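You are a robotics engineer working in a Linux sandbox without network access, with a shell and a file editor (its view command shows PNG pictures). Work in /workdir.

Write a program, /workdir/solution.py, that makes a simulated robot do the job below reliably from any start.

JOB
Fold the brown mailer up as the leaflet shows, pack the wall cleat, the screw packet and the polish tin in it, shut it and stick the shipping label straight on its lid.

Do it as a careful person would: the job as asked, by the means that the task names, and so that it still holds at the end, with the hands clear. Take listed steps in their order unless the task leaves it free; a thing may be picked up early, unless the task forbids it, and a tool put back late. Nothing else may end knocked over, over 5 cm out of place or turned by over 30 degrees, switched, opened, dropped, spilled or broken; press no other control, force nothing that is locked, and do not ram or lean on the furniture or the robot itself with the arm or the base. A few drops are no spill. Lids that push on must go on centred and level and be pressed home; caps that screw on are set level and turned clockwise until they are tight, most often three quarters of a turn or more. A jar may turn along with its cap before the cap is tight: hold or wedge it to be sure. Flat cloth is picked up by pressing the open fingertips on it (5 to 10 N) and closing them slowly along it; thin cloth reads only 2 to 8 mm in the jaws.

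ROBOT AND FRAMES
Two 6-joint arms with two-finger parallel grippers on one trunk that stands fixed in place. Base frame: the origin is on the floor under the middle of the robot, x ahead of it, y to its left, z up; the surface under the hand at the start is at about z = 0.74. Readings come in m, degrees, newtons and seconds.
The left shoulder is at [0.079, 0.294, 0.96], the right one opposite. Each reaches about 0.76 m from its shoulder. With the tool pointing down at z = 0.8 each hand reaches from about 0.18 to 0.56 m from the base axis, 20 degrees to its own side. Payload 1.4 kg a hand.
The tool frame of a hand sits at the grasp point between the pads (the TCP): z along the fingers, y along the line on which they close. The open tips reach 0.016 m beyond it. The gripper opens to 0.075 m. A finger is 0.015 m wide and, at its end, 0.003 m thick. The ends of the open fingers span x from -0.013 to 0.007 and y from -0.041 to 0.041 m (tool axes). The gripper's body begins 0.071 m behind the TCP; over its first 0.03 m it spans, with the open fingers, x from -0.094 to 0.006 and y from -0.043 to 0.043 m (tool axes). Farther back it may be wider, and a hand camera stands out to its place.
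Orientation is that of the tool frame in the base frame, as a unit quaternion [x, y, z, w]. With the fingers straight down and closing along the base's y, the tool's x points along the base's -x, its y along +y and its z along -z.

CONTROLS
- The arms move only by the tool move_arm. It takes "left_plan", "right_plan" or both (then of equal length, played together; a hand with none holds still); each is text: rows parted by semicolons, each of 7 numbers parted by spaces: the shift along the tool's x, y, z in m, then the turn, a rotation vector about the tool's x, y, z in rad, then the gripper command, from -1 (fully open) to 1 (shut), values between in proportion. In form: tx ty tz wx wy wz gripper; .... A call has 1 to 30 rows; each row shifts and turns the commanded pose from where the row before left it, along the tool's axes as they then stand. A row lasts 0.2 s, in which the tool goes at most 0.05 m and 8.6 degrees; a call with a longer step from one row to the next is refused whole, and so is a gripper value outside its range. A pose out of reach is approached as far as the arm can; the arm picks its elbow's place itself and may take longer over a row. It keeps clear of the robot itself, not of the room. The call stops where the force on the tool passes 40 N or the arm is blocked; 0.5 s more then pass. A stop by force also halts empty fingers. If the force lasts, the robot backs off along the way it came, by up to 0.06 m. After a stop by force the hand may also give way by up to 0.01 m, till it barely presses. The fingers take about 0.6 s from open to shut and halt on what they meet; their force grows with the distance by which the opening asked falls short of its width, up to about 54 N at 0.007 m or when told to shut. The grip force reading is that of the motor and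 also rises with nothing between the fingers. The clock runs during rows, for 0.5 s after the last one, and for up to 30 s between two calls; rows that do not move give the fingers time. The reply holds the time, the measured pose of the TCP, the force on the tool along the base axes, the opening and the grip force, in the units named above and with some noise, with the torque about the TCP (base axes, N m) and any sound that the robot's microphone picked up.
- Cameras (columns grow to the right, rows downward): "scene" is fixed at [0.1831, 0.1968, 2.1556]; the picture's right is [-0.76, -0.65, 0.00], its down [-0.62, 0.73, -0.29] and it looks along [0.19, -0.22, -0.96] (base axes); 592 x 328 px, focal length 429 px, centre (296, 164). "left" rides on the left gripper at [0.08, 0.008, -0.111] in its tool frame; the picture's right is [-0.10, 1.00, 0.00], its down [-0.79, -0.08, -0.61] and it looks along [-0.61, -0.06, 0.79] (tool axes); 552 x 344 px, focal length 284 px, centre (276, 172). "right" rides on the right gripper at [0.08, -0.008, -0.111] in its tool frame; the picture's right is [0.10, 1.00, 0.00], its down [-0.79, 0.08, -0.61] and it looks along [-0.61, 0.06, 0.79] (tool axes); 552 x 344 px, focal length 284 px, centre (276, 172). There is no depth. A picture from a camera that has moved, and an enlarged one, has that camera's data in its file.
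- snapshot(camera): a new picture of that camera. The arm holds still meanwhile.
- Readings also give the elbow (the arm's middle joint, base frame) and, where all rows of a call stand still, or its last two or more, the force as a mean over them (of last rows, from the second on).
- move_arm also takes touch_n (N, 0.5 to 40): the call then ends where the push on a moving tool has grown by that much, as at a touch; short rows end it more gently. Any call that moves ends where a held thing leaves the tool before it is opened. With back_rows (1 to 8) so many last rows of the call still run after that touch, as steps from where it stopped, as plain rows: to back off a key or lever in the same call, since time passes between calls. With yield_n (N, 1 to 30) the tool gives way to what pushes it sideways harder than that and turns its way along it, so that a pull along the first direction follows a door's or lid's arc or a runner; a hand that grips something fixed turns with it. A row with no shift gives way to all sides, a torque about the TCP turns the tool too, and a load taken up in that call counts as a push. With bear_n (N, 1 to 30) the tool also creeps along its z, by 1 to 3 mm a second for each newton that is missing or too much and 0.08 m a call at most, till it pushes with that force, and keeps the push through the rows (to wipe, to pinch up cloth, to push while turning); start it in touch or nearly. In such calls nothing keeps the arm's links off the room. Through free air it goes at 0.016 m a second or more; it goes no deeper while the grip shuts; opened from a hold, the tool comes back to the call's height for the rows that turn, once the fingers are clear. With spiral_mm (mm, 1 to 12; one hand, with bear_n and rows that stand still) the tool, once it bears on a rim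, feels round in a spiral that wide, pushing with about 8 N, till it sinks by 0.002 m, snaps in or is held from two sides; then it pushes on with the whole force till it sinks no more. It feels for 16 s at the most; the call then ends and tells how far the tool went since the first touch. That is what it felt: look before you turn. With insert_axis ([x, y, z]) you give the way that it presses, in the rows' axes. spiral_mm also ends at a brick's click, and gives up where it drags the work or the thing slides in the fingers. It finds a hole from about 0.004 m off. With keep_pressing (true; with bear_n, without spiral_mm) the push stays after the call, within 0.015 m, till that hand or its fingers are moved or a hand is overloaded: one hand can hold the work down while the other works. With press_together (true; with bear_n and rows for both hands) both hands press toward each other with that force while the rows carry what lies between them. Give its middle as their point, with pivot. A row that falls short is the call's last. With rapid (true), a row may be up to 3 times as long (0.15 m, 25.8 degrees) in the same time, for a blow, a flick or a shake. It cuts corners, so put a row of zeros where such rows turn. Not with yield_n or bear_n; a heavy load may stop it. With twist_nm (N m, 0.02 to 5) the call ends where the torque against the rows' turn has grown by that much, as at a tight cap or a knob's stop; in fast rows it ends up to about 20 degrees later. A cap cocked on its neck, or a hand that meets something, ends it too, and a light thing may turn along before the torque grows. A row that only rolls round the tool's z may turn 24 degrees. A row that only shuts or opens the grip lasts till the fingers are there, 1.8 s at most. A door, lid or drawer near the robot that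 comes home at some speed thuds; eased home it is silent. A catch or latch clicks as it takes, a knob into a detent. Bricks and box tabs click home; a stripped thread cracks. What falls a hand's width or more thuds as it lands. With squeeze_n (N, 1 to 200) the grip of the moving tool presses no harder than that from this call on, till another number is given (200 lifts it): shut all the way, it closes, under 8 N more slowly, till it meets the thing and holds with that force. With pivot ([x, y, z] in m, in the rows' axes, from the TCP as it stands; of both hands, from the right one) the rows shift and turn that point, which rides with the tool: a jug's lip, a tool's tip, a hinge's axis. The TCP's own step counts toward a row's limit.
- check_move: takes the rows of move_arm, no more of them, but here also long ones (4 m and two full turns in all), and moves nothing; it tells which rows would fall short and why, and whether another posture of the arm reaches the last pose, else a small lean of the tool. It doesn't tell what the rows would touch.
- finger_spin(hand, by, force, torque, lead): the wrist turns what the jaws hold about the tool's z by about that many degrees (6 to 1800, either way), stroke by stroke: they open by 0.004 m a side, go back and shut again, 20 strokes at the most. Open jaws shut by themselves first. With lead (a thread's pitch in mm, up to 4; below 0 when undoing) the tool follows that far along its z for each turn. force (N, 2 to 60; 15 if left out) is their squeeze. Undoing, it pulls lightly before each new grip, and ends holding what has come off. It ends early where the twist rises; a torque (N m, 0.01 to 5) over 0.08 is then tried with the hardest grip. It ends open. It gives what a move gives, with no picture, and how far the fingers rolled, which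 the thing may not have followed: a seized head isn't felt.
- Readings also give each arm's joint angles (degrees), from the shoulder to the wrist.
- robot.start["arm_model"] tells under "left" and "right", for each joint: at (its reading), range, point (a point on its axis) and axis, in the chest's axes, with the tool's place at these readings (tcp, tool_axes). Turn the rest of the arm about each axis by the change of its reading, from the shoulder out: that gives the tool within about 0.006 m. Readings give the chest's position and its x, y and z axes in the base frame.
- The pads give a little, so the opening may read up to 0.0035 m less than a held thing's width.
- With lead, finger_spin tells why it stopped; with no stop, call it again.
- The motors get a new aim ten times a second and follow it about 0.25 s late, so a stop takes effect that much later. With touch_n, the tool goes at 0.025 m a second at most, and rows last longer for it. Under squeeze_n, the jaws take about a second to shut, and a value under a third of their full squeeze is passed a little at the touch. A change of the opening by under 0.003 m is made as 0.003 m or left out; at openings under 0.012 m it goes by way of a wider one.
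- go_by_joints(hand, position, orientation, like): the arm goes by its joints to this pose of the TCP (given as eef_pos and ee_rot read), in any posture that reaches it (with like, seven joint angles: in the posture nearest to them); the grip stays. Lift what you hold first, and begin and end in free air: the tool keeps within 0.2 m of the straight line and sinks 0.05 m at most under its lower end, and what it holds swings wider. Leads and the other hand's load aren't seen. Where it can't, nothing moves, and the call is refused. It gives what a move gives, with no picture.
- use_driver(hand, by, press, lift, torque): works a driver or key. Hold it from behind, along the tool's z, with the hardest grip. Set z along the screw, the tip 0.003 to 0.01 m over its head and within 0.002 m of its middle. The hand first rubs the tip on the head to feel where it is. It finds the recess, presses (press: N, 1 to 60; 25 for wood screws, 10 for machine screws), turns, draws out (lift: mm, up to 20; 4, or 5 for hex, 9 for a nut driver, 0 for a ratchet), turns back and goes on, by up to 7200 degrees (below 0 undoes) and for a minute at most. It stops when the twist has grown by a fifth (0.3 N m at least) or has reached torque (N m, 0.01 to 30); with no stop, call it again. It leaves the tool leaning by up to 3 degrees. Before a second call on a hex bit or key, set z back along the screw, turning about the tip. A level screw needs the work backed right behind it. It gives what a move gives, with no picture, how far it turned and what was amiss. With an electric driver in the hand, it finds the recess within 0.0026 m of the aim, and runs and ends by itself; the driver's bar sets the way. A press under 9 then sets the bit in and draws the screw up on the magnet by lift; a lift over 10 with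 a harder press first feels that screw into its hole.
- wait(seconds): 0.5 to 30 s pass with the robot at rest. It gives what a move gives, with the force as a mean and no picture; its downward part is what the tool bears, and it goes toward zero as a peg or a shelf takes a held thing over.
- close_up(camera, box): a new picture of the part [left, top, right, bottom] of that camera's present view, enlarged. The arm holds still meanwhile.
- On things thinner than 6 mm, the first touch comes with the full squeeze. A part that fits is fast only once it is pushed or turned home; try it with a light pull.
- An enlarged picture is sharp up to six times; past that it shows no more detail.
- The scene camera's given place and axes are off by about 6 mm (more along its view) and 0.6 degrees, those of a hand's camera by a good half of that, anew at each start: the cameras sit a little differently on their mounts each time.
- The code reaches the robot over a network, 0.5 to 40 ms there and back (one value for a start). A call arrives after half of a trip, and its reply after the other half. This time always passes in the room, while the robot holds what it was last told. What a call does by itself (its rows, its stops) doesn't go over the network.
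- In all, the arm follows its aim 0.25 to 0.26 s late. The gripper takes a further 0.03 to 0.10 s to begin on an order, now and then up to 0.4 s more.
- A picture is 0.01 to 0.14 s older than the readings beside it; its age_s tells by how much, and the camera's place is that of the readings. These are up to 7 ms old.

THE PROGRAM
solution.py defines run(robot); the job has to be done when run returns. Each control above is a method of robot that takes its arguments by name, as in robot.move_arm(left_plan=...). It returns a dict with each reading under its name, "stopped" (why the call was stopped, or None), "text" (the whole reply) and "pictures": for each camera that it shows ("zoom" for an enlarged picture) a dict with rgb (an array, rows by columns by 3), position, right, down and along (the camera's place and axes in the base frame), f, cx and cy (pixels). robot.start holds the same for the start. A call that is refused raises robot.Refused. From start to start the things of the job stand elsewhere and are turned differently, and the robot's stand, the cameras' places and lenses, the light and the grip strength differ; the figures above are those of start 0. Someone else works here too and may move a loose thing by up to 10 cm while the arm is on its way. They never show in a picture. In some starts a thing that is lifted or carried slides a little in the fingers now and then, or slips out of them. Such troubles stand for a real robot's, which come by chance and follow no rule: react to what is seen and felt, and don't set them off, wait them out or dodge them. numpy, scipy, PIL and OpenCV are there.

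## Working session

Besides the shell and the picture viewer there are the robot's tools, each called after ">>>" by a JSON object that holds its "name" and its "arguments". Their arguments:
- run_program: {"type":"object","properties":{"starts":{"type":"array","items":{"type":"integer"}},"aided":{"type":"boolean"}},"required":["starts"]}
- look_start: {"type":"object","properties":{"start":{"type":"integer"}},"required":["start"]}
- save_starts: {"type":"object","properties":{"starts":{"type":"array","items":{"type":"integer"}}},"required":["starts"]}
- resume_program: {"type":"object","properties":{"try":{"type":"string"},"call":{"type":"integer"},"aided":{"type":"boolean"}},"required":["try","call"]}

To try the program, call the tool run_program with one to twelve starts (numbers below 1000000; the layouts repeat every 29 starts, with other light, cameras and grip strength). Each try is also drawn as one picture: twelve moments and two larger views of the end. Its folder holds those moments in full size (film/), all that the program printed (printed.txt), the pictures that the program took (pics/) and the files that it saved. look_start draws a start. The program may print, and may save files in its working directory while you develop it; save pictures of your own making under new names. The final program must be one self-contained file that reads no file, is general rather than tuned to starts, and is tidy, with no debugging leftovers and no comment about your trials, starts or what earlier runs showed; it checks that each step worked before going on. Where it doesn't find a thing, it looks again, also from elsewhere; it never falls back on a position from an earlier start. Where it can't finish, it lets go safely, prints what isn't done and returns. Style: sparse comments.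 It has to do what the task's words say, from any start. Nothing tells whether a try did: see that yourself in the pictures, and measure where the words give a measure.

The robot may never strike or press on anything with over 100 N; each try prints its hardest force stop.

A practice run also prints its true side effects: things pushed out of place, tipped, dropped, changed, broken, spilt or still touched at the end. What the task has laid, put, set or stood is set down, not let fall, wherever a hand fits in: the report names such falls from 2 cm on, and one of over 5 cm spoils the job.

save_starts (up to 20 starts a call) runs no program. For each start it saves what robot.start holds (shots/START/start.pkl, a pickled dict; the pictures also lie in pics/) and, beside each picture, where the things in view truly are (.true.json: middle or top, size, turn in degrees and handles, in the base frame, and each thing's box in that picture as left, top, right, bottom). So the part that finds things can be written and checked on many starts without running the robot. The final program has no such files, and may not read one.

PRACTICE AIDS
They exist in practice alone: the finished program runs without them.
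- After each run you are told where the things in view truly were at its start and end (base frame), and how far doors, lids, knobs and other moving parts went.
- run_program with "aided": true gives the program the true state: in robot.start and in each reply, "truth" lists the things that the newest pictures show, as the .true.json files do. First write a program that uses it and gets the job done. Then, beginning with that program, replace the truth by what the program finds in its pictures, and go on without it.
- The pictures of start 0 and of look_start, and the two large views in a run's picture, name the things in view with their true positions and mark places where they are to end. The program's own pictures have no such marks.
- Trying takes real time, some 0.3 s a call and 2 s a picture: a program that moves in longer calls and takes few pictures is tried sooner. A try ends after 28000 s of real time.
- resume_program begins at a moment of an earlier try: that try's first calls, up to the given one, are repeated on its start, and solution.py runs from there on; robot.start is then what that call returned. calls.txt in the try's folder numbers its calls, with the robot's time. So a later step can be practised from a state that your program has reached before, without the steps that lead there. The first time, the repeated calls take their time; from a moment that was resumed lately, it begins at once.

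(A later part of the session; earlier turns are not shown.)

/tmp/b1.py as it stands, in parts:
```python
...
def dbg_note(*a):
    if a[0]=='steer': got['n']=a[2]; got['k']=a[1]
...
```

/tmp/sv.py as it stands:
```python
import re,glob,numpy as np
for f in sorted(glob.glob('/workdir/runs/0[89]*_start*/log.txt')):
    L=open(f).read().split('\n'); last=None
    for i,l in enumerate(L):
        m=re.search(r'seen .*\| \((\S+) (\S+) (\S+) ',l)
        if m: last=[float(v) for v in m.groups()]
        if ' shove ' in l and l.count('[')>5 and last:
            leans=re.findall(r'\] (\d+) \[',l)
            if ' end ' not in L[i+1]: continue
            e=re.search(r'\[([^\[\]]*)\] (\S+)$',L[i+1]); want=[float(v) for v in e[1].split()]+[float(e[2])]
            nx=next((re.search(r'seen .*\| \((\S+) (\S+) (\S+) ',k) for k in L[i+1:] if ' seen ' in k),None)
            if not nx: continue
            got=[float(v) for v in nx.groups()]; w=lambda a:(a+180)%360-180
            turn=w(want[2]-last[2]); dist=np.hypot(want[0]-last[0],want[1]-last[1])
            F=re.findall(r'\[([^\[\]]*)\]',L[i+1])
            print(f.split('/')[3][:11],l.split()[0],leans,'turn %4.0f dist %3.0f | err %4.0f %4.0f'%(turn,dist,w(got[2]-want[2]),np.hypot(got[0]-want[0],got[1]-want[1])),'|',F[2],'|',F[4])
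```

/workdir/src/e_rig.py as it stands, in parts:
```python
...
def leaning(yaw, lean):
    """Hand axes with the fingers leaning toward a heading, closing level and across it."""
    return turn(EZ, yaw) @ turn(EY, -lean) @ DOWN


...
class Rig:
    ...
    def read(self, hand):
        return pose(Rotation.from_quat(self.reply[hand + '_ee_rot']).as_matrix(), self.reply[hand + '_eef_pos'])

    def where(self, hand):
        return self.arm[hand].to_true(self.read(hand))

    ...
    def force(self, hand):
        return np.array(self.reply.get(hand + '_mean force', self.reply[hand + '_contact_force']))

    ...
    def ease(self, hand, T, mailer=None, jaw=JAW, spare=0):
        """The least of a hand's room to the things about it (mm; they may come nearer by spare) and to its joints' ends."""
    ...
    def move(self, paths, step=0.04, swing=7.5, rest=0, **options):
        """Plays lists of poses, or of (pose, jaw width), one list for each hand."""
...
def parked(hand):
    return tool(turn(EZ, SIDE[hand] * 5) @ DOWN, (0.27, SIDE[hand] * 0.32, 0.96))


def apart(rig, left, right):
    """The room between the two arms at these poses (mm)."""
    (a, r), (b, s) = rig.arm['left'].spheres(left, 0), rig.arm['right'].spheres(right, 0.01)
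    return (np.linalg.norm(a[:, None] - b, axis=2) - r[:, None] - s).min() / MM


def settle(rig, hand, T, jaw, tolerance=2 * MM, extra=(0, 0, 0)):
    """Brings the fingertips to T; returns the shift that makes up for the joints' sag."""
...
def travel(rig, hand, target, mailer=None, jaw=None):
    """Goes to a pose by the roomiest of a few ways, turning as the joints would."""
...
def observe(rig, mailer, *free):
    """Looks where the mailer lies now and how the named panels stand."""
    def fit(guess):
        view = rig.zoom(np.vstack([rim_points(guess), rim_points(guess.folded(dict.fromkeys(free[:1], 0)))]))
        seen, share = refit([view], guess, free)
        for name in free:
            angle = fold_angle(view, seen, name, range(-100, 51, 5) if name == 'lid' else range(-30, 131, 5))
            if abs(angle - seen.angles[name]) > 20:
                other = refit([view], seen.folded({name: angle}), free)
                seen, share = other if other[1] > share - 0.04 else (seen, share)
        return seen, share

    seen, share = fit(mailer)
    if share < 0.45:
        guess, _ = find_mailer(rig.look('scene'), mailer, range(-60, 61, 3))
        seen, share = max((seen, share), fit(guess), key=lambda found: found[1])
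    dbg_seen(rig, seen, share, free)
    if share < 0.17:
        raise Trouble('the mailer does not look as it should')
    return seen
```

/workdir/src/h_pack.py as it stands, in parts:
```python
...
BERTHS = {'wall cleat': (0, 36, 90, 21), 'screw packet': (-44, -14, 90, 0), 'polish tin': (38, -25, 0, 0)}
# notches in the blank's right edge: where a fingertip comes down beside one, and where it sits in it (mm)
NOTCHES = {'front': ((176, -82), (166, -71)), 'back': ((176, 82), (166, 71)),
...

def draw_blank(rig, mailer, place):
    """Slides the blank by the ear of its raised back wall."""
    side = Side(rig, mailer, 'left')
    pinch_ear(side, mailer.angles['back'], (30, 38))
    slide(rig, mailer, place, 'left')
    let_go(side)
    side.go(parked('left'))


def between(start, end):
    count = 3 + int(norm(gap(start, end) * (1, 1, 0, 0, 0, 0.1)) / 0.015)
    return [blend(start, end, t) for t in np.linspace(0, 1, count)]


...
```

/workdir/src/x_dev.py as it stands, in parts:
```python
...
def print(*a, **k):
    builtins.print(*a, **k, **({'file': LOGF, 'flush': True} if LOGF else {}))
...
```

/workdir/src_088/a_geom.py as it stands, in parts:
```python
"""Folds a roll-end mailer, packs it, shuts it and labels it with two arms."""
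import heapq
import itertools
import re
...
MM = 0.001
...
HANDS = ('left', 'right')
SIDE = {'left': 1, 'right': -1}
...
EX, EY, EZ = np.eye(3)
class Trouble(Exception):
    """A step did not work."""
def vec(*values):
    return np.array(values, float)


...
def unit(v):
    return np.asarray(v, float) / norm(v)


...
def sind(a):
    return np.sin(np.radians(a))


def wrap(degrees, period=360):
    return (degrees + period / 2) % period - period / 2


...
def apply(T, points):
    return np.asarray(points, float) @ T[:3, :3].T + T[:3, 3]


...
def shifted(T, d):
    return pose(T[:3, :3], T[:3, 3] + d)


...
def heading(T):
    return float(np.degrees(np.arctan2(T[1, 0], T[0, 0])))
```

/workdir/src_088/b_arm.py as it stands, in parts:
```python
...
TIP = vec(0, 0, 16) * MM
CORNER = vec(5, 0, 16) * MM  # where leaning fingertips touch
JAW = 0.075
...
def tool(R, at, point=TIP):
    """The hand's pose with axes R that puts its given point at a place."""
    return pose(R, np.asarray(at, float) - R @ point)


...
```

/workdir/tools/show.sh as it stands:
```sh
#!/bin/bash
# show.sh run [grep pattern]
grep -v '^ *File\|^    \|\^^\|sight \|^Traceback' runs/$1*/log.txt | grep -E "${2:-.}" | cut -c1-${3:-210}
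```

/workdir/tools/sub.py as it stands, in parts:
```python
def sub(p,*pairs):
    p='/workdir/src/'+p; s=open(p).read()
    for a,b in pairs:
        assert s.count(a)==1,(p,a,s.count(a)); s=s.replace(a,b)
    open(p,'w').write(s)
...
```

```bash
cd /workdir && python3 /tmp/sv.py 2>&1 | cut -c1-150 | head -70
```

```text
080_start0 [86] ['15', '15'] turn  -17 dist  99 | err   18   55 |  4.3 -6.   9.5 |  1.2  1.4 -0.8
080_start0 [100] ['15', '15'] turn  -18 dist  55 | err   19   46 |  4.6 -5.   8.2 |  2.7  2.4 -2.1
080_start0 [115] ['15', '15'] turn  -19 dist  46 | err   18   39 | -5.3  2.3  1.6 | -2.5 -2.8  2. 
080_start0 [129] ['15', '15'] turn  -18 dist  39 | err   18   36 | -5.4  2.7  1.7 | -1.2 -1.7  0.7
080_start0 [144] ['15', '15'] turn  -18 dist  36 | err   18   37 | -5.3  2.1  3.8 | -1.7 -1.6  2. 
080_start0 [158] ['15', '15'] turn  -18 dist  37 | err   17   41 | -5.6  2.4  3.8 | -1.1 -2.2  2.5
080_start0 [172] ['15', '15'] turn  -17 dist  41 | err   18   40 | 3.3 0.4 8.6 |  2.   2.  -3.5
080_start0 [188] ['15', '15'] turn  -18 dist  40 | err   18   38 |  2.6  1.8 11.4 |  3.4  2.3 -2.1
080_start0 [204] ['15', '15'] turn  -18 dist  38 | err   18   37 | -3.9  2.6  2.  |  0.  -0.5  2.2
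080_start0 [219] ['15', '15'] turn  -18 dist  37 | err   18   37 | -3.7  5.5 14.4 |  1.9  1.5 -1.8
080_start0 [233] ['15', '15'] turn  -18 dist  37 | err   18   37 |  1.1  3.2 15.2 |  2.2  1.3 -2.3
080_start0 [248] ['15', '15'] turn  -18 dist  37 | err   18   37 | -2.8  4.7 13.7 |  2.7  2.2 -1.5
080_start0 [262] ['15', '15'] turn  -18 dist  37 | err   18   37 | -4.8  5.6 12.8 |  2.2  2.  -1.7
080_start0 [276] ['15', '15'] turn  -18 dist  37 | err   18   37 | -3.2  4.7 13.9 |  1.5  0.9 -0.4
080_start0 [290] ['15', '15'] turn  -18 dist  37 | err   18   37 | -4.2  4.9 14.4 |  2.6  2.2 -1.5
080_start0 [305] ['15', '15'] turn  -18 dist  37 | err   18   37 | -3.6  4.7 15.  |  1.4  0.4 -0.7
080_start0 [322] ['15', '15'] turn  -18 dist  37 | err   18   37 | -3.7  5.  17.4 |  1.8  2.1 -2. 
080_start0 [337] ['15', '15'] turn  -18 dist  37 | err   18   37 | -3.5  4.9 15.  |  1.1  2.8 -1.6
080_start0 [352] ['15', '15'] turn  -18 dist  37 | err   18   37 | -0.6  4.2 16.1 |  2.2  1.4 -2.7
080_start0 [367] ['15', '15'] turn  -18 dist  37 | err   18   37 | -3.6  4.2 13.9 |  3.3  2.7 -1.6
080_start0 [381] ['15', '15'] turn  -18 dist  37 | err   18   37 | -3.6  5.4 14.4 |  3.1  3.2 -2.8
080_start1 [66] ['15', '15'] turn   35 dist  65 | err  -14   19 |  4.2 -3.1 10.6 |  6.  -2.  10.2
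080_start1 [82] ['15', '15'] turn   14 dist  19 | err   -5   11 |  0.8 -4.4  7.6 | -2.5 -4.5  4.2
080_start1 [97] ['15', '15'] turn    5 dist  11 | err   -2    9 |  2.1 -3.9  7.  | -1.7 -5.2  7.6
080_start2 [87] ['15', '15'] turn   17 dist  81 | err   -9   10 |  3.2 -4.6  6.7 |  0.1 -1.   1.3
080_start2 [103] ['15', '15'] turn    9 dist  10 | err   -3    6 |  2.3 -4.5  5.7 | -1.5 -6.2  6.9
080_start3 [130] ['15', '15'] turn  -27 dist 137 | err   11   40 |  2.7 -4.1  8.2 |  4.2 -4.  11.7
080_start3 [147] ['15', '15'] turn  -11 dist  40 | err    6   22 | -3.3  2.8  1.7 |  2.3 -4.9 12.1
080_start3 [162] ['15', '15'] turn   -6 dist  22 | err    4   20 | -4.3  2.7  3.1 |  1.9 -6.2 11.9
083_start0 [98] ['15', '15'] turn  -17 dist  99 | err    7   25 |  3.5 -4.8 11.2 |  4.5 -3.9 10.6
083_start0 [116] ['15', '15'] turn   -7 dist  25 | err    4    9 |  2.9 -3.9 11.1 |  5.  -3.2  8.8
083_start1 [70] ['15', '15'] turn   35 dist  65 | err  -15   17 |  5.4 -3.5  9.6 |  4.7 -2.6  8.6
083_start1 [88] ['15', '15'] turn   15 dist  17 | err   -7    6 |  1.8 -4.2  6.7 | -1.2 -5.5  9.7
083_start1 [104] ['15', '15'] turn    7 dist   6 | err   -4    1 |  1.8 -4.8  7.4 | -2.3 -5.9  7. 
083_start1 [411] ['39', '39'] turn   38 dist  43 | err  -31   30 | -2.7  5.2  3.9 | -4.  -2.2  0.3
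083_start1 [422] ['39', '39'] turn   31 dist  30 | err  -26   28 | -0.5  6.5  6.6 | -4.  -3.5  0.5
083_start1 [433] ['39', '39'] turn   26 dist  28 | err  -21   28 | -0.5  5.7  7.8 | -4.6 -3.3  0.9
083_start1 [447] ['39', '39'] turn   21 dist  28 | err  -16   17 | -6.1  1.8 16.8 | -2.5 -1.3  0.2
083_start1 [464] ['39', '39'] turn   16 dist   8 | err  -11   15 | -0.8  4.6  7.4 | -4.7 -3.1  0.5
083_start1 [478] ['39', '39'] turn   11 dist  15 | err   -5    8 |  0.8 -3.8  4.1 | -4.8 -3.   0.6
083_start1 [493] ['39', '39'] turn    5 dist   8 | err    0    9 | -3.1  4.9  5.1 | -4.7 -1.9  2.2
083_start14 [126] ['15', '15'] turn   26 dist  57 | err  -10   13 | -3.4  4.2  5.  | -0.6  1.3  6.8
083_start14 [144] ['15', '15'] turn   10 dist  13 | err   -3    3 |  0.2 -5.6  7.7 | -1.9 -6.  10.1
083_start14 [266] ['27', '39'] turn   -1 dist  16 | err   -1    5 | -4.   1.5  6.1 | 0.  0.3 2.5
083_start17 [123] ['27', '15'] turn    8 dist 124 | err   -2   17 |  4.6 -3.7  7.4 |  5.  -4.3  9.6
083_start2 [89] ['15', '15'] turn   17 dist  81 | err   -4    7 |  4.7 -4.9  7.4 |  0.7 -4.9 11. 
083_start2 [380] ['39', '39'] turn   37 dist  52 | err  -16    3 | -2.3  3.5  1.9 | -5.9 -3.3  1.9
083_start2 [397] ['39', '39'] turn   16 dist   3 | err   -4    7 | 1.5 2.5 4.7 | -4.5 -1.5  1.2
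083_start2 [414] ['39', '39'] turn    4 dist   7 | err    2   10 |  3.3 -2.9  5.4 | -4.1 -4.5  3.2
083_start20 [107] ['15', '15'] turn    5 dist  63 | err   -1    7 |  0.3 -4.5  4.8 | -2.8 -3.3  3.4
083_start20 [212] ['27', '27'] turn   -3 dist  11 | err    1    3 |  2.9 -0.8  6.7 |  5.6 -0.6  5.2
083_start20 [251] ['27', '27'] turn   -2 dist  16 | err    3    6 | -3.9  1.7  1.3 | -3.7 -2.2  2.2
083_start20 [266] ['27', '27'] turn   -3 dist   6 | err    2    3 | -2.6  1.1  2.7 | -1.9  1.6 12.4
083_start23 [97] ['15', '15'] turn  -10 dist  64 | err    9   30 |  4.  -4.8  7.8 | -1.2 -1.6  1.3
083_start23 [111] ['15', '15'] turn   -9 dist  30 | err    8   15 |  2.4 -4.6  7.2 | -1.6 -2.1  0.9
083_start23 [127] ['15', '15'] turn   -8 dist  15 | err    2    0 |  0.5 -5.7  9.6 | -1.9 -5.6  6.9
083_start23 [236] ['27', '27'] turn   -1 dist  12 | err    0    3 |  4.7 -0.6  7.4 | 5.1 1.1 5.4
083_start23 [272] ['27', '27'] turn    0 dist  17 | err    1    5 | -3.1  1.8  1.6 | -3.4 -2.2  1.8
083_start28 [72] ['15', '15'] turn  -16 dist  33 | err    6   11 | 2.7 2.6 7.2 |  5.5 -2.7  7.7
083_start28 [88] ['15', '15'] turn   -6 dist  11 | err    3    6 | -5.6  2.8  3.4 | -1.3 -3.5  4. 
083_start3 [253] ['15', '15'] turn  -28 dist 126 | err   10   24 |  2.2 -4.6  9.9 |  6.4 -3.3  9.7
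083_start3 [271] ['15', '15'] turn  -10 dist  24 | err    2    5 | -6.2  3.1  5.  |  0.7 -4.4 10.3
083_start4 [134] ['15', '15'] turn   -6 dist  49 | err    2   11 |  1.3 -4.9  7.6 |  1.5 -2.3  8. 
083_start6 [131] ['15', '15'] turn   33 dist  91 | err  -21   43 |  6.4 -1.2  9.5 |  1.  -4.6  6.6
083_start6 [149] ['15', '15'] turn   21 dist  43 | err  -12   18 |  5.9 -2.8  8.  | 2.8 5.5 9.9
083_start6 [165] ['15', '15'] turn   12 dist  18 | err   -6    7 |  6.  -3.6  6.4 |  1.4  3.5 11.3
083_start6 [181] ['15', '15'] turn    6 dist   7 | err   -4    3 |  6.4 -3.7  4.8 | -0.5  4.6 11.8
083_start9 [86] ['15', '15'] turn    7 dist  33 | err   -4   13 |  6.7 -2.4  7.  |  5.3 -1.8 12. 
086_start0 [91] ['15', '15'] turn  -17 dist  99 | err    7   24 |  3.4 -4.3 11.3 |  6.  -5.1 10.1
086_start0 [109] ['15', '15'] turn   -7 dist  24 | err    3    9 | -6.6  3.3  5.5 |  1.9 -5.9 10. 
```

```bash
cd /workdir && python3 /tmp/sv.py 2>&1 | grep -E '^0(88|90)_start(5|8|11|15|22)\b' | cut -c1-130 | head -40; tools/show.sh 090_start5 'shove|  end|seen|Looking' 175 | head -16
```

```text
088_start11 [98] ['15', '15'] turn -146 dist 153 | err   92   45 | -6.3  5.8  5.5 |  2.4 -4.9 10.3
088_start11 [117] ['15', '15'] turn  -98 dist  50 | err   84   20 | -6.3  4.5  1.9 |  1.3 -5.3 10.8
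088_start11 [132] ['27', '15'] turn  -84 dist  20 | err   78   16 |  7.4 -0.3  3.8 | 7.4 1.3 9.4
088_start11 [149] ['15', '15'] turn  -78 dist  16 | err   52   89 |  8.  -0.3  3.8 | 5.3 2.4 7.8
088_start11 [180] ['15', '15'] turn  -52 dist  89 | err   52   68 | 6.4 2.4 7.2 | 6.2 2.8 7.8
088_start11 [206] ['15', '15'] turn  -52 dist  68 | err   43   42 | -5.9  5.3  2.7 |  0.8 -4.5  8. 
088_start11 [223] ['15', '15'] turn  -43 dist  42 | err   29   11 |  7.7 -1.1  8.9 |  5.3  0.3 11.3
088_start11 [240] ['15', '15'] turn  -29 dist  11 | err   19   18 | -4.   1.8  1.4 |  1.5 -4.7 10.5
088_start11 [255] ['15', '15'] turn  -19 dist  18 | err   14   19 | -5.7  2.4  2.7 |  1.8 -5.   8.4
088_start11 [270] ['15', '15'] turn  -14 dist  19 | err   13   22 | -5.1  2.   2.  |  3.4 -4.6 10.4
088_start11 [285] ['15', '15'] turn  -13 dist  22 | err   11   19 | -5.   1.6  1.3 |  1.2 -4.5 11.1
088_start11 [301] ['15', '15'] turn  -11 dist  19 | err    8    9 | -7.3  2.5  5.3 |  2.  -7.  12.3
088_start11 [317] ['15', '15'] turn   -8 dist   9 | err    6   13 | -2.6  1.3  2.1 |  1.1 -4.2  9.1
088_start5 [103] ['39', '27'] turn -170 dist 208 | err -146  112 |  3.6 -1.6  3.4 | 5.5 2.7 6.9
088_start5 [122] ['27', '27'] turn  146 dist 112 | err -125   39 | -2.2  4.3  3.4 | 3.4 6.1 6.5
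088_start5 [141] ['15', '27'] turn  101 dist  50 | err  -95   39 | -2.2  6.4  7.4 | -4.3 -3.6  3.1
088_start5 [158] ['15', '27'] turn   77 dist  58 | err  -73   68 | -2.8  4.3  3.5 | -5.3 -3.8  1.7
088_start5 [175] ['39', '39'] turn -108 dist 198 | err  112  253 | -6.8  5.7  2.  | -1.2 -1.7  1.7
088_start5 [194] ['39', '15'] turn  -62 dist 223 | err   65  207 | -7.9  4.3  1.4 | -0.8 -4.   5.7
088_start5 [213] ['15', '15'] turn   62 dist 100 | err  -44   36 | 0.3 5.6 6.9 | -5.4 -7.5  6.7
088_start5 [232] ['15', '15'] turn   90 dist  41 | err  -81   42 | 0.6 4.2 7.7 | -6.5 -5.2  2. 
088_start5 [249] ['15', '15'] turn   81 dist  42 | err  -59   47 |  1.8 -5.6  6.1 | -3.5 -4.2  3.5
088_start5 [269] ['15', '15'] turn   59 dist  47 | err  -49   71 |  5.1 -3.2  5.9 | 6.9 0.1 5.2
088_start5 [287] ['15', '15'] turn   49 dist  71 | err  -46   73 | -3.1 -3.9  7.9 | -4.5 -4.1  2.6
088_start5 [305] ['15', '15'] turn   46 dist  73 | err  -46   72 |  6.  -1.7  5.6 | 7.4 5.2 5.7
088_start5 [322] ['15', '15'] turn   46 dist  72 | err  -48   77 |  6.5 -2.3  6.  | 7.6 2.1 6.8
088_start5 [340] ['15', '15'] turn   48 dist  77 | err  -52   75 |  4.9 -3.9  6.3 | 4.6 2.9 7.1
088_start5 [358] ['15', '15'] turn   52 dist  75 | err  -46   74 |  0.3 -5.3  6.8 | -5.4 -3.6  2.6
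088_start5 [376] ['15', '15'] turn   46 dist  74 | err  -52   80 | 11.  -2.5  0.6 | 7.  3.1 5.9
088_start5 [395] ['15', '15'] turn   52 dist  80 | err  -41   80 |  1.8 -2.8  1.8 |  2.1 -0.6  6.3
088_start5 [413] ['15', '15'] turn   41 dist  80 | err  -41   81 |  5.2 -4.1  6.3 | 7.3 0.5 4.9
088_start5 [430] ['15', '15'] turn   41 dist  81 | err  -37   91 |  4.  -2.5  9.8 |  7.2 -0.8  7.4
088_start5 [449] ['15', '15'] turn   37 dist  91 | err  -35   92 |  4.8 -0.1 10.2 | 7.9 0.7 6.5
088_start5 [466] ['15', '15'] turn   35 dist  92 | err  -22   81 |  6.1 -2.6  6.7 |  6.7 -1.2  8.8
088_start8 [93] ['27', '15'] turn  139 dist 193 | err  -89   65 |  0.4 -5.7  6.8 | -6.6 -6.8  4.7
088_start8 [112] ['15', '15'] turn   89 dist  65 | err  -42   20 |  0.4 -4.7 10.  | -3.9 -5.2  5.8
088_start8 [131] ['15', '15'] turn   42 dist  20 | err  -15    6 |  2.8 -3.9  5.9 |  0.7 -1.5  3.6
088_start8 [149] ['15', '15'] turn   15 dist   6 | err   -7    4 |  1.6 -5.3  7.  | -1.5 -3.3  3.6
088_start8 [165] ['15', '15'] turn    7 dist   4 | err   -4    7 |  2.3 -5.5  6.1 | -3.  -3.2  1.9
090_start11 [98] ['39', '39'] turn -152 dist 156 | err  143  148 |  6.4 -0.1  7.6 |  3.7 -2.6  2.7
[40] seen [539.  -94.8] 79.6 0.88 | (538 -93 80 0) 
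[53] seen [539.  -94.7] 79.6 0.89 | (538 -93 80 0) 
[74] seen [539.1 -94.8] 79.6 0.89 | (538 -93 80 0) 
[95] seen [539.1 -94.8] 79.6 0.88 | (538 -93 80 0) 
[103] shove 24 36 [-1.2  0.  -1.3] [1.1 1.5 8.4] 39 [ 1.7 -1.2 -2.1] [1.1 0.7 0.5] [-2.6 -2.4 10.8] 39 [ 1.5  1.3 -0.2]
[105]   end [ -1.2 -10.9   1. ] [-1.5  2.8  2.5] [-3.8  5.3 -0.5] [-3.4 -7.4  7.1] [410.7  51.2] -148.5
[114] seen [429.6 -87.4] 119.1 0.64 | (428 -86 119 0) 
[122] shove 24 39 [-1.3  0.3 -0.8] [0.  1.2 6.6] 39 [ 1.7 -2.3  0. ] [-1.9 -0.9 -0.4] [ 4.9  0.8 11.2] 15 [ 0.   0.9 -2.8]
[124]   end [-2.5  1.8 -2.5] [6.7 2.5 8.1] [17.8 -0.5 -0.3] [ 5.5 -3.8 10.6] [428.1 -78.4] -13.4
[133] seen [ 125.3 -189.9] 89.7 0.12 | (14 -223 32 147) 
```

```bash
cd /workdir && grep -n "PRESSES =" src_088/*.py; grep -h -A2 -E 'stage .*(packet|tin|cleat) \[' runs/08[78]_start*/log.txt runs/090_start*/log.txt | grep -E ' shove ' | cut -c1-110 | awk '{print}' | head -40; tools/show.sh 090_start17 'stage|shove|  end|packet' 140 | head -14
```

```text
src_088/h_pack.py:6:PRESSES = ((15, 0), (27, 0), (39, 0), (39, 90))  # lean and roll; leaning more, the pads would not touch
[55] shove 3 3 [-1.8 -0.9 -1.4] [ 0.6 -0.2  7. ] 15 [-0.3  0.2 -2. ]
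[55] shove 3 3 [ 0.6  0.4 -0.9] [-2.7  0.1  8.1] 15 [ 3.1 -1.6 -0.8]
[67] shove 3 3 [-0.5 -0.1 -0.5] [-0.6  0.8  6.8] 15 [ 2.2 -1.1 -0.8]
[79] shove 3 3 [ 1.   1.5 -1.2] [ 0.9 -0.  10.3] 15 [ 2.5 -0.6 -1.1]
[92] shove 3 3 [-1.9  1.6 -2.9] [ 1.2 -0.6  7.9] 15 [ 0.2 -0.6 -3.8]
[51] shove 4 4 [ 0.5 -0.6 -2.2] [-2.2  1.5  9.1] 39 [ 0.  -1.5 -2.5]
[63] shove 3 3 [-1.9  0.4 -3.4] [-7.1  1.4  6. ] 39 [ 0.8 -0.  -1.6]
[324] shove 3 3 [-2.9 -3.  -8.6] [-0.1 -0.6  2.9] 15 [ 2.3  0.8 -9.1]
[341] shove 3 3 [-4.4 -2.1 -7.7] [-0.5 -1.2  3.8] 15 [ 0.6  1.8 -7.9]
[358] shove 3 3 [-2.1 -3.  -7.4] [-0.5 -0.1  3.5] 15 [ 1.5  0.5 -8.2]
[375] shove 3 3 [-2.8 -2.3 -7.8] [-0.1 -0.8  3.5] 15 [ 1.9  0.5 -7.5]
[392] shove 3 3 [-3.6 -0.5 -6. ] [-0.1 -0.7  2.6] 15 [ 1.3  1.3 -7. ]
[409] shove 3 3 [-4.3 -2.6 -7.9] [-0.2 -0.1  3.5] 15 [ 1.2 -0.  -8.6]
[426] shove 3 3 [-3.6 -3.5 -9.1] [-0.2 -0.9  4.5] 15 [ 0.5  1.2 -9. ]
[443] shove 3 3 [-3.4 -3.8 -8.5] [-1.4 -0.4  3.5] 15 [ 0.6  1.6 -8. ]
[462] shove 3 3 [-4.1 -3.3 -7.9] [-0.3 -0.4  2.1] 15 [ 0.   0.  -7.5]
[479] shove 3 3 [-2.2 -3.3 -7.6] [-0.2  0.2  3.5] 15 [ 1.5  1.2 -7.2]
[498] shove 3 3 [-4.4 -4.  -9. ] [-1.4 -0.2  3.2] 15 [ 0.   0.  -7.5]
[102] shove 9 9 [ 0.2  0.3 -1. ] [-1.6 -0.   8.5] 15 [ 1.  -1.4 -0.5]
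[113] shove 7 7 [-0.5 -0.3 -0.9] [-3.1 -1.3  7.5] 15 [0. 0. 0.]
[125] shove 3 3 [-0.4  1.1 -1.4] [-0.5  0.2 10.5] 15 [ 0.   0.  -1.5]
[65] shove 3 3 [-1.4  0.8 -2. ] [-3.1 -1.2 10.5] 15 [ 2.   0.2 -2.4]
[87] shove 4 4 [-1.8 -0.7 -2.1] [-1.9  0.  15.4] 15 [ 0.3 -0.7 -3. ]
[88] shove 12 12 [ 2.5 -0.1 -1.6] [-5.5  1.9  7. ] 39 [-0.2 -0.7 -3.5]
[106] shove 12 12 [ -9.4   3.  -15.8] [-6.1  2.4  3.7] 39 [ 0.1 -1.2 -9.1]
[123] shove 11 11 [-3.1  0.5 -6.7] [ 0.3 -0.1  9.1] 39 [ 3.3 -2.7 -9. ]
[140] shove 11 11 [-12.2   4.3 -15.2] [ 2.  -0.6  3.6] 39 [14.7 -5.5 -8.5]
[157] shove 11 11 [-10.1   2.9 -15.3] [ 3.  -0.9  3.9] 39 [ 15.6  -5.9 -10.1]
[174] shove 11 11 [-16.2   5.  -13.9] [ 1.7 -0.3  0.3] 39 [14.1 -5.2 -2.9]
[191] shove 11 11 [-14.9   5.9 -12.9] [-2.2  0.6  1.6] 39 [16.2 -5.6 -5.3]
[208] shove 11 11 [-12.8   4.3 -15.3] [ 1.8 -0.6  3.5] 39 [18.5 -6.3 -8.6]
[225] shove 11 11 [-15.    5.6 -15.3] [-0.6 -0.2  1.9] 39 [20.  -5.4 -7.5]
[242] shove 11 11 [-15.3   5.5 -14.1] [-0.4 -0.3  2. ] 39 [17.6 -4.5 -7.1]
[259] shove 11 11 [-13.9   4.3  -9.2] [-3.   1.   1.7] 39 [26.6 -7.1 -0.5]
[276] shove 11 11 [-13.    4.4  -9. ] [-2.6  0.8  2. ] 39 [23.1 -5.  -0.4]
[293] shove 11 11 [-14.9   5.6 -14.5] [ 1.6 -1.   1.8] 39 [17.1 -1.9 -3.4]
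[310] shove 11 11 [-12.9   3.9 -13.8] [-1.1  0.1  2.8] 39 [19.5 -3.5 -5.9]
[324] shove 12 12 [ 6.6 -2.7 11.1] [-3.1  0.3 11. ] 39 [4.6 1.  3.2]
[60] shove 3 3 [ -7.3  -1.6 -12.7] [-0.2 -0.1  1.7] 27 [ 1.  -1.2 -9.7]
[100] shove 6 6 [-0.6  0.1 -2.1] [1.1 0.6 9.9] 39 [ 0.6 -0.7 -2.5]
[45]   packet 0.91 [629.7  -6.5] 60 | [630.  -5. 748.] -118.0
[46] stage screw packet [-20.  60.   0.]
[48]   packet 0.96 [630.1  -6.4] 62 | [630.  -5. 748.] -118.0
[53] shove 4 4 [ 0.8 -0.7 -2. ] [-7.1  4.   7.4] 39 [ 0.3 -0.1 -2.7]
[54]   end [ 5.6  6.  -2.7] [ 4.4 -4.9  6.3] [610.1  53.6] 62.1
[59]   packet 0.89 [610.2  65.2] 60 | [610.  67. 748.] -118.0
[60] stage polish tin [-40.   0.   0.]
[67] shove 3 3 [-0.9  0.2 -3.5] [-5.3  1.1  6.5] 39 [ 1.  -0.5 -2.3]
[68]   end [-3.  -0.2 -4. ] [ 5.7 -0.4  6.1] [617.9 187.8] 84.6
[73]   packet 0.89 [610.2  65.2] 60 | [610.  67. 748.] -118.0
[74] stage wall cleat [380. 202.]
[95]   packet 0.89 [610.2  65.2] 61 | [610.  67. 748.] -118.0
[96] stage polish tin [490. 192.]
[114]   packet 0.89 [610.2  65.2] 60 | [610.  67. 748.] -118.0
```

```bash
cd /workdir && tools/show.sh 091_start11 'steer|  end|seen' 120 | awk '{k=$2 $3 $4 $5 $6} !(s[$2]==substr($0,7,40)){print} {s[$2]=substr($0,7,40)}' | grep -E -A3 -B1 '  end' | cut -c1-130; ls runs/091_start11/pics | tail -6; cat tools/mont.py | head -20
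```

```text
[259] steer tuck 1 front -1 11 30 [428.7 -77.6] 16.2
[269]   end [11.7  2.7  1.8] [-3.2 -2.6  5.4] [ 9.6  2.7 -1.6] [ 3.5  6.5 13.1]
[278] seen [430.9 -54. ] 20.5 0.79 | (429 -51 20 0) 
[278] steer wing 1 front 1 18 21 [354.8 -18. ] -72.6
[307] seen [322.7 -97. ] -13.2 0.65 | (321 -94 -13 0) 
600_scene.json
600_scene.png
601_left.json
601_left.png
602_right.json
602_right.png
import sys,cv2,numpy as np
def mont(files,cols,out,scale=1,labels=None):
    ims=[cv2.imread(f) if isinstance(f,str) else f for f in files]
    ims=[cv2.resize(i,None,fx=scale,fy=scale,interpolation=cv2.INTER_CUBIC if scale>1 else cv2.INTER_AREA) for i in ims]
    h=max(i.shape[0] for i in ims); w=max(i.shape[1] for i in ims)
    rows=(len(ims)+cols-1)//cols
    M=np.zeros((rows*h,cols*w,3),np.uint8)
    for k,i in enumerate(ims):
        r,c=divmod(k,cols)
        M[r*h:r*h+i.shape[0],c*w:c*w+i.shape[1]]=i
        lab=labels[k] if labels else (files[k].replace('/pics','').replace('.png','')[-24:] if isinstance(files[k],str) else str(k))
        cv2.putText(M,lab,(c*w+3,r*h+12),cv2.FONT_HERSHEY_SIMPLEX,0.4,(0,255,255),1)
    cv2.imwrite(out,M)
if __name__=='__main__':
    mont(sys.argv[4:],int(sys.argv[2]),sys.argv[1],float(sys.argv[3]))
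```

View /workdir/runs/091_start11/film.png

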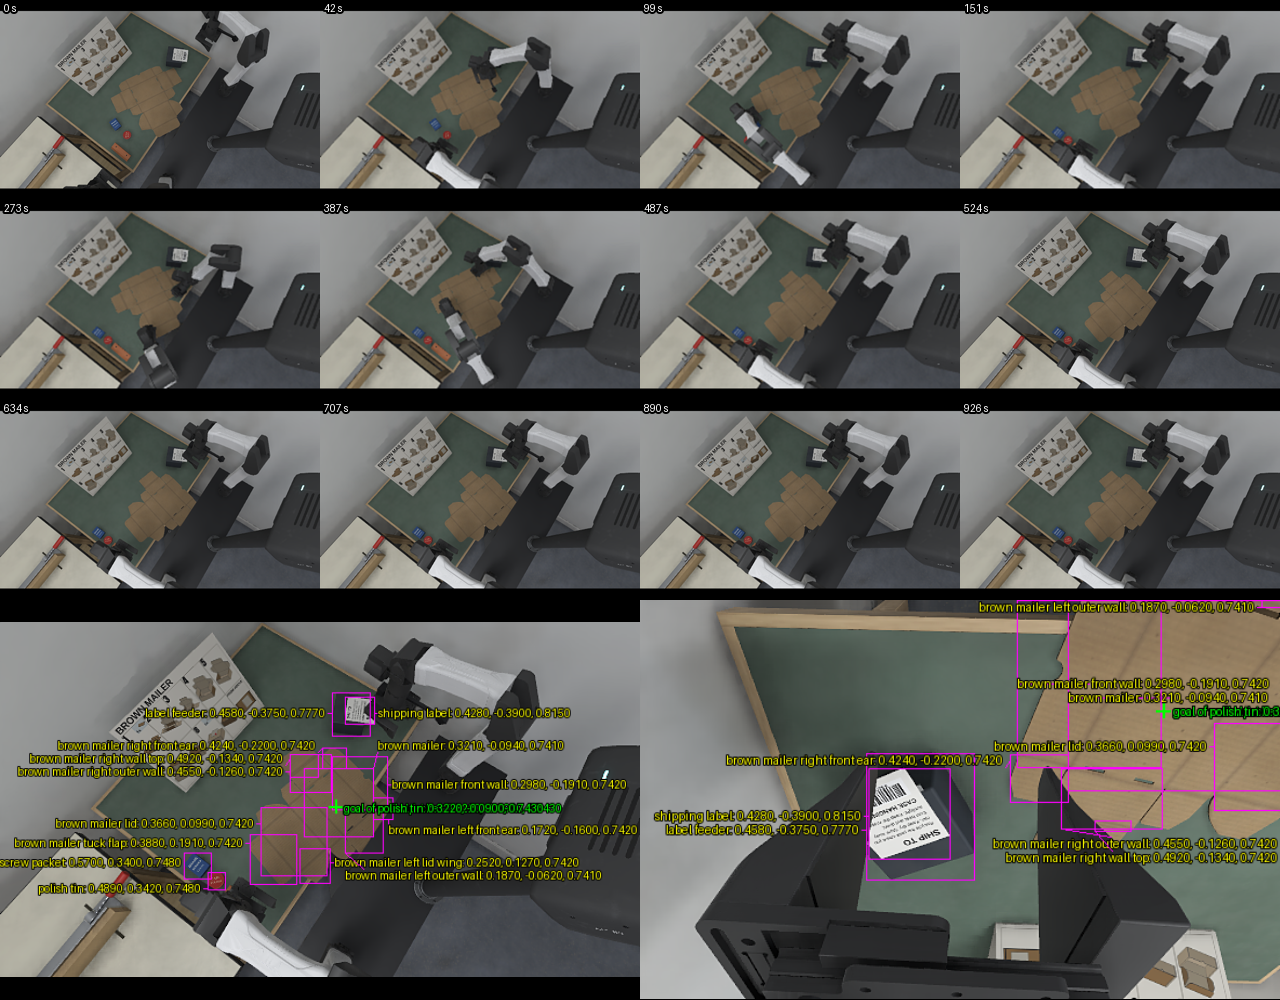

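```bash
cd /workdir && cat > /tmp/sv2.py <<'E'
import re,glob,sys,numpy as np
for f in sorted(glob.glob('/workdir/runs/%s_start*/log.txt'%sys.argv[1])):
    L=open(f).read().split('\n'); last=None; n=0
    for i,l in enumerate(L):
        m=re.search(r'seen .*\| \((\S+) (\S+) (\S+) ',l)
        if m: last=[float(v) for v in m.groups()]
        if '] steer ' in l and last:
            j=next(k for k in range(i+1,len(L)) if ' seen ' in L[k] or k==len(L)-1)
            blk='\n'.join(L[i:j]); sh=next((k for k in L[i:j] if ' shove ' in k),'')
            stop=re.search(r'Looking again, as (.{0,32})',blk)
            leans=re.findall(r'\] (\d+) \[',sh)
            e=re.search(r'steer (\S+ \S+ \S+ \S+) .*\[([^\[\]]*)\] (\S+)$',l); want=[float(v) for v in e[2].split()]+[float(e[3])]
            nx=re.search(r'seen .*\| \((\S+) (\S+) (\S+) ',L[j])
            if not nx: continue
            got=[float(v) for v in nx.groups()]; w=lambda a:(a+180)%360-180
            turn=w(want[2]-last[2]); dist=np.hypot(want[0]-last[0],want[1]-last[1])
            n+=1
            if n>int(sys.argv[2]) : continue
            d=np.array([got[0]-want[0],got[1]-want[1]]); a=np.radians(want[2]); d=np.array([[np.cos(a),np.sin(a)],[-np.sin(a),np.cos(a)]])@d
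            print(f.split('/')[3][9:],l.split()[0],e[1],'/'.join(leans),'turn %4.0f dist %3.0f | err %3.0f (%3.0f %3.0f)'%(turn,dist,w(got[2]-want[2]),*d),stop[1] if stop else '')
E
python3 /tmp/sv2.py 091 7 | grep -v '^5 \|^11 '
```

```text
14 [133] wing -1 wing 1 15/15 turn   26 dist  57 | err  -6 (  8   1) 
14 [152] wing -1 wing 1 15/15 turn    6 dist   8 | err  -3 ( 23  16) 
14 [168] wing -1 wing 1 15/15 turn    3 dist  28 | err  -2 ( 26  15) 
14 [184] wing -1 wing 1 15/15 turn    2 dist  30 | err  -2 ( 25  15) 
14 [200] wing -1 wing 1 15/15 turn    2 dist  29 | err  -3 ( 25  16) 
14 [216] wing -1 wing 1 15/15 turn    3 dist  30 | err  -3 ( 30  18) 
14 [232] wing -1 wing 1 15/15 turn    3 dist  35 | err  -3 ( 30  18) 
15 [135] front -1 wing -1 39/27 turn   96 dist  84 | err  11 ( 24  44) a pose was out of reach
19 [71] wing -1 wing 1 15/15 turn   29 dist  18 | err -22 (  8 -11) 
19 [88] wing -1 wing 1 15/15 turn   22 dist  14 | err  -8 ( 33  11) 
19 [106] wing -1 wing 1 15/15 turn    8 dist  35 | err  -3 ( 31  20) 
19 [122] wing -1 wing 1 15/15 turn    3 dist  37 | err  -4 ( 26  20) 
19 [138] wing -1 wing 1 15/15 turn    4 dist  33 | err  -4 ( 26  19) 
19 [153] wing -1 wing 1 15/15 turn    4 dist  32 | err  -3 ( 24  19) 
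19 [169] wing -1 wing 1 15/15 turn    3 dist  31 | err  -2 ( 32  18) 
22 [106] back -1 front 1 15/27 turn  -61 dist 228 | err  13 ( 34  -6) a pose was out of reach
22 [134] wing -1 wing 1 15/15 turn  -28 dist  50 | err  19 ( 15 -12) 
22 [150] wing -1 wing 1 15/15 turn  -19 dist  19 | err   6 (-18  12) 
22 [167] wing -1 wing 1 15/15 turn   -6 dist  22 | err   2 ( -9  12) 
24 [120] wing -1 wing 1 15/15 turn  -21 dist  76 | err   5 (-20  13) 
24 [138] wing -1 wing 1 15/15 turn   -5 dist  24 | err   3 (-18  19) 
24 [154] wing -1 wing 1 15/15 turn   -3 dist  26 | err   3 (-18  19) 
24 [170] wing -1 wing 1 15/15 turn   -3 dist  26 | err   3 ( -8  15) 
27 [113] front -1 back 1 15/15 turn   21 dist  52 | err  -6 (  2  -3) 
27 [131] wing -1 wing 1 15/15 turn    6 dist   4 | err  -3 ( 16  15) 
27 [148] wing -1 wing 1 15/15 turn    3 dist  22 | err  -1 ( 10  16) 
27 [165] wing -1 wing 1 15/15 turn    1 dist  19 | err   0 (  9  15) 
4 [96] wing -1 wing 1 15/15 turn   -6 dist  49 | err   0 ( 32  12) 
4 [112] wing -1 wing 1 15/15 turn    0 dist  34 | err  -2 ( 22  14) 
4 [128] wing -1 wing 1 15/15 turn    2 dist  26 | err  -4 ( 20  16) 
4 [144] wing -1 wing 1 15/15 turn    4 dist  25 | err  -2 ( 25  17) 
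4 [160] wing -1 wing 1 15/15 turn    2 dist  30 | err  -3 ( 22  16) 
4 [176] wing -1 wing 1 15/15 turn    3 dist  27 | err  -3 ( 14  13) 
4 [192] wing -1 wing 1 15/15 turn    3 dist  19 | err  -2 ( 16  14) 
8 [126] front 1 wing -1 15/27 turn   28 dist  72 | err  -2 (-22   0) 
8 [145] front 1 wing -1 15/27 turn    6 dist  12 | err  -3 (-11  -7) 
8 [162] front 1 wing -1 15/27 turn    5 dist  17 | err  -3 (-13  -0) 
8 [178] front 1 wing -1 15/27 turn    5 dist  12 | err   1 ( -9  -0) 
8 [194] front -1 wing -1 39/27 turn   85 dist 139 | err -16 (-63   4) a pose was out of reach
```

```bash
cd /workdir && grep -n "two_holds" src_088/*.py | cut -c1-220
```

```text
src_088/h_pack.py:55:def two_holds(middle, reach, angles):
src_088/k_job.py:86:        holds = [hold for middle in (0.01, 0.06) for hold in two_holds(vec(0, middle, CARD), 0.1, range(0, 360, 20))]
src_088/k_job.py:107:        holds = two_holds(EZ * CARD, 0.14, (180,)) + two_holds(vec(0, -0.02, CARD), 0.075, (180,))
src_088/k_job.py:222:                self.bring(place, 1, two_holds(EZ * LABEL_SPOT[2, 3], 0.075, (180,)), None, PRESSES[2:3])
```

```bash
cd /workdir && cat /tmp/b1.py; python3 - <<'E'
exec(open('/workdir/tools/sub.py').read())
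between('h_pack.py',"# notches in the blank's right edge","def draw_blank",'''# pairs of spots for two fingertips (mm), one on each half of the blank: in notches of its edge, or on top of it
FRONT, BACK, WING, TUCK = (173, -78, 0), (173, 78, 0), (131, 143, 0), (104, 265, 0)
IN_NOTCHES = ((FRONT, BACK), (FRONT, WING), (FRONT, TUCK), (WING, TUCK), (WING, WING))
ON_TOP = [((130, a, 3), (130, b, 3)) for a, b in ((0, 0), (-45, 45), (-45, -45), (100, 100), (0, 100))]


def following(rig, hand, points, mailer=None):
    """The longest run of poses, all leaning alike, that sets a hand's shut fingertips on these points; and its merit."""
    points = list(itertools.takewhile(lambda point: point[0] > rig.bench.front + 0.015, points))
    best = ([], -2)
    for yaw, (lean, cost) in itertools.product((-20, -50, 10, -80), ((15, 0), (3, 0.4), (27, 0.6), (39, 1.6))):
        poses = [tool(leaning(SIDE[hand] * yaw, lean), point + EZ * CORNER[0] * sind(lean)) for point in points]
        rooms = list(itertools.takewhile(lambda room: room > 10, (rig.ease(hand, T, mailer, 0) for T in poses)))
        merit = min(rooms + [36]) / 12 - cost if rooms else -2
        if len(rooms) / 2 + merit > len(best[0]) / 2 + best[1]:
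            best = (poses[:len(rooms)], merit)
    return best


def shove(rig, paths, mailer=None):
    """Bears on what is under the fingertips at the start of their paths and draws them along."""
    extra = {}
    for hand, path in paths.items():
        travel(rig, hand, shifted(path[0], EZ * 0.04), mailer, 0)
        extra[hand] = settle(rig, hand, shifted(path[0], EZ * 0.008), 0)
    rig.move({hand: [shifted(path[0], extra[hand])] for hand, path in paths.items()}, step=0.006, rest=1)
    dbg_note('shove', len(paths['left']), *[((apply(rig.where(h), TIP) - apply(p[0], TIP)) * 1000, rig.force(h), round(np.degrees(np.arccos(-p[0][2, 2]))), extra[h] * 1000) for h, p in paths.items()])
    rig.halted |= set(paths)
    rig.move({hand: [shifted(path[0], extra[hand])] * 4 + [
        shifted(B, extra[hand] + unit(B[:3, 3] - A[:3, 3] - EZ * 0.2 * MM) * 10 * MM) for A, B in zip(path, path[1:])]
        for hand, path in paths.items()}, step=0.011, rest=2, bear_n=2)
    dbg_note('  end', *[((apply(rig.where(h), TIP) - apply(p[-1], TIP)) * 1000, rig.force(h)) for h, p in paths.items()])
    dbg_note('TEXT', rig.reply['text'][:900])
    rig.move({hand: [shifted(rig.where(hand), EZ * 0.06)] for hand in paths}, step=0.015)
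    for hand in paths:
        travel(rig, hand, parked(hand), mailer, JAW)


def steer_blank(rig, route):
    """Slides the flat blank a stretch along a route. Friction alone does for the last bit, but not for turning it far."""
    far = abs(wrap(heading(route[-1]) - heading(route[0]))) > 30
    route = route[:11] if far else route

    @functools.cache
    def run(hand, *spot):
        return following(rig, hand, [apply(T, vec(*spot) * MM) for T in route])

    best = (-np.inf, None)
    for (a, b), s, order in itertools.product(IN_NOTCHES if far else ON_TOP, (1, -1), (1, -1)):
        spots = ((s * a[0], *a[1:]), (-s * b[0], *b[1:]))[::order]
        paths, merits = zip(*[run(hand, *spot) for hand, spot in zip(HANDS, spots)])
        stages = list(itertools.takewhile(lambda poses: apart(rig, *poses) > 30, zip(*paths)))
        score = len(stages) / 2 + min(merits) - 2 * (a == b == WING)
        if len(stages) > 1 and score > best[0]:
            best = (score, stages)
            dbg_spots = spots
    if best[1] is None:
        raise Trouble('the hands do not reach the blank to slide it')
    dbg_note('steer', dbg_spots, len(best[1]), len(route), route[len(best[1]) - 1][:2, 3] * 1000, heading(route[len(best[1]) - 1]))
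    shove(rig, dict(zip(HANDS, zip(*best[1]))))


''')
sub('a_geom.py',("import heapq\n","import functools\nimport heapq\n"))
sub('e_rig.py',("range(-60, 61, 3)","range(-87, 88, 3)"))
E
```

```text
exec(open('/workdir/tools/lib.py').read())
import time
LB=pickle.load(open('/tmp/lb.pkl','rb'))
D=Dry(quiet=True); D.move=lambda *a,**k:None
got={}
def shove(rig,paths): got['p']=paths
def dbg_note(*a):
    if a[0]=='steer': got['n']=a[2]; got['k']=a[1]
for n in map(int,sys.argv[1:]):
    D.bench=mk(Bench,LB[n][0]); st=Stations(D.bench); t=truth(n)['brown mailer']; place=on_table(*t['centre'][:2],t['yaw']); out=[]; t0=time.time()
    for k in range(8):
        if is_at(Mailer(place),st.flat,1.2): break
        route=blank_route(D.bench,place,st.flat)
        try: steer_blank(D,route)
        except Trouble as e: out.append('NONE'); break
        place=route[got['n']-1]
        out.append('%d/%d '%(got['n'],len(route))+' '.join('%s%+d|%.0f'%(*k,np.degrees(np.arccos(-p[0][2,2]))) for k,p in zip(got['k'],got['p'].values()))+' ->%.0f,%.0f,%.0f'%(*place[:2,3]*1000,heading(place)))
    print(n,t['yaw'],' ; '.join(out),'%.0fs'%(time.time()-t0),flush=True)
```

```bash
cd /workdir && python3 - <<'E'
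s=open('/tmp/b1.py').read()
s=s.replace("' '.join('%s%+d|%.0f'%(*k,np","' '.join('%d,%d|%.0f'%(*k[:2],np")
open('/tmp/b1.py','w').write(s)
E
(python3 /tmp/b1.py 5 8 11 15 22 > /tmp/o1 &  python3 /tmp/b1.py 17 6 14 19 1 3 7 18 21 26 > /tmp/o2; wait); cat /tmp/o1 /tmp/o2
```

```text
5 80.0 11/36 131,143|15 -131,143|15 ->484,43,136 ; 11/27 131,143|15 -104,265|15 ->433,59,-172 ; 11/16 -173,-78|27 131,143|15 ->359,28,-118 ; 6/6 -130,0|15 130,0|15 ->352,0,-90 4s
8 131.0 6/26 173,-78|15 -131,143|15 ->472,39,159 ; NONE 2s
11 62.0 9/27 173,78|27 -173,-78|3 ->433,-62,18 ; NONE 2s
15 156.0 5/23 173,-78|15 -131,143|27 ->424,19,168 ; NONE 1s
22 -14.0 11/15 -173,78|15 173,-78|27 ->356,-21,-69 ; 5/5 -130,0|15 130,0|15 ->352,0,-90 1s
17 -98.0 8/8 -130,0|27 130,0|15 ->352,-120,-90 1s
6 -123.0 5/7 -173,-78|15 173,78|15 ->379,-27,-101 ; 3/3 -130,0|15 130,0|15 ->352,-20,-90 1s
14 -116.0 8/8 -130,0|15 130,0|15 ->330,0,-90 1s
19 -119.0 8/8 -130,0|15 130,0|15 ->330,-0,-90 1s
1 -125.0 11/11 -173,-78|15 173,78|15 ->352,0,-90 1s
3 -63.0 7/7 -130,0|15 130,0|15 ->352,-15,-90 1s
7 -108.0 4/4 -130,0|15 130,0|15 ->352,0,-90 1s
18 -113.0 5/5 -130,0|15 130,0|15 ->352,0,-90 1s
21 -105.0 5/5 -130,0|15 130,0|15 ->352,-15,-90 1s
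26 -86.0 3/3 -130,0|15 130,0|15 ->352,0,-90 0s
```

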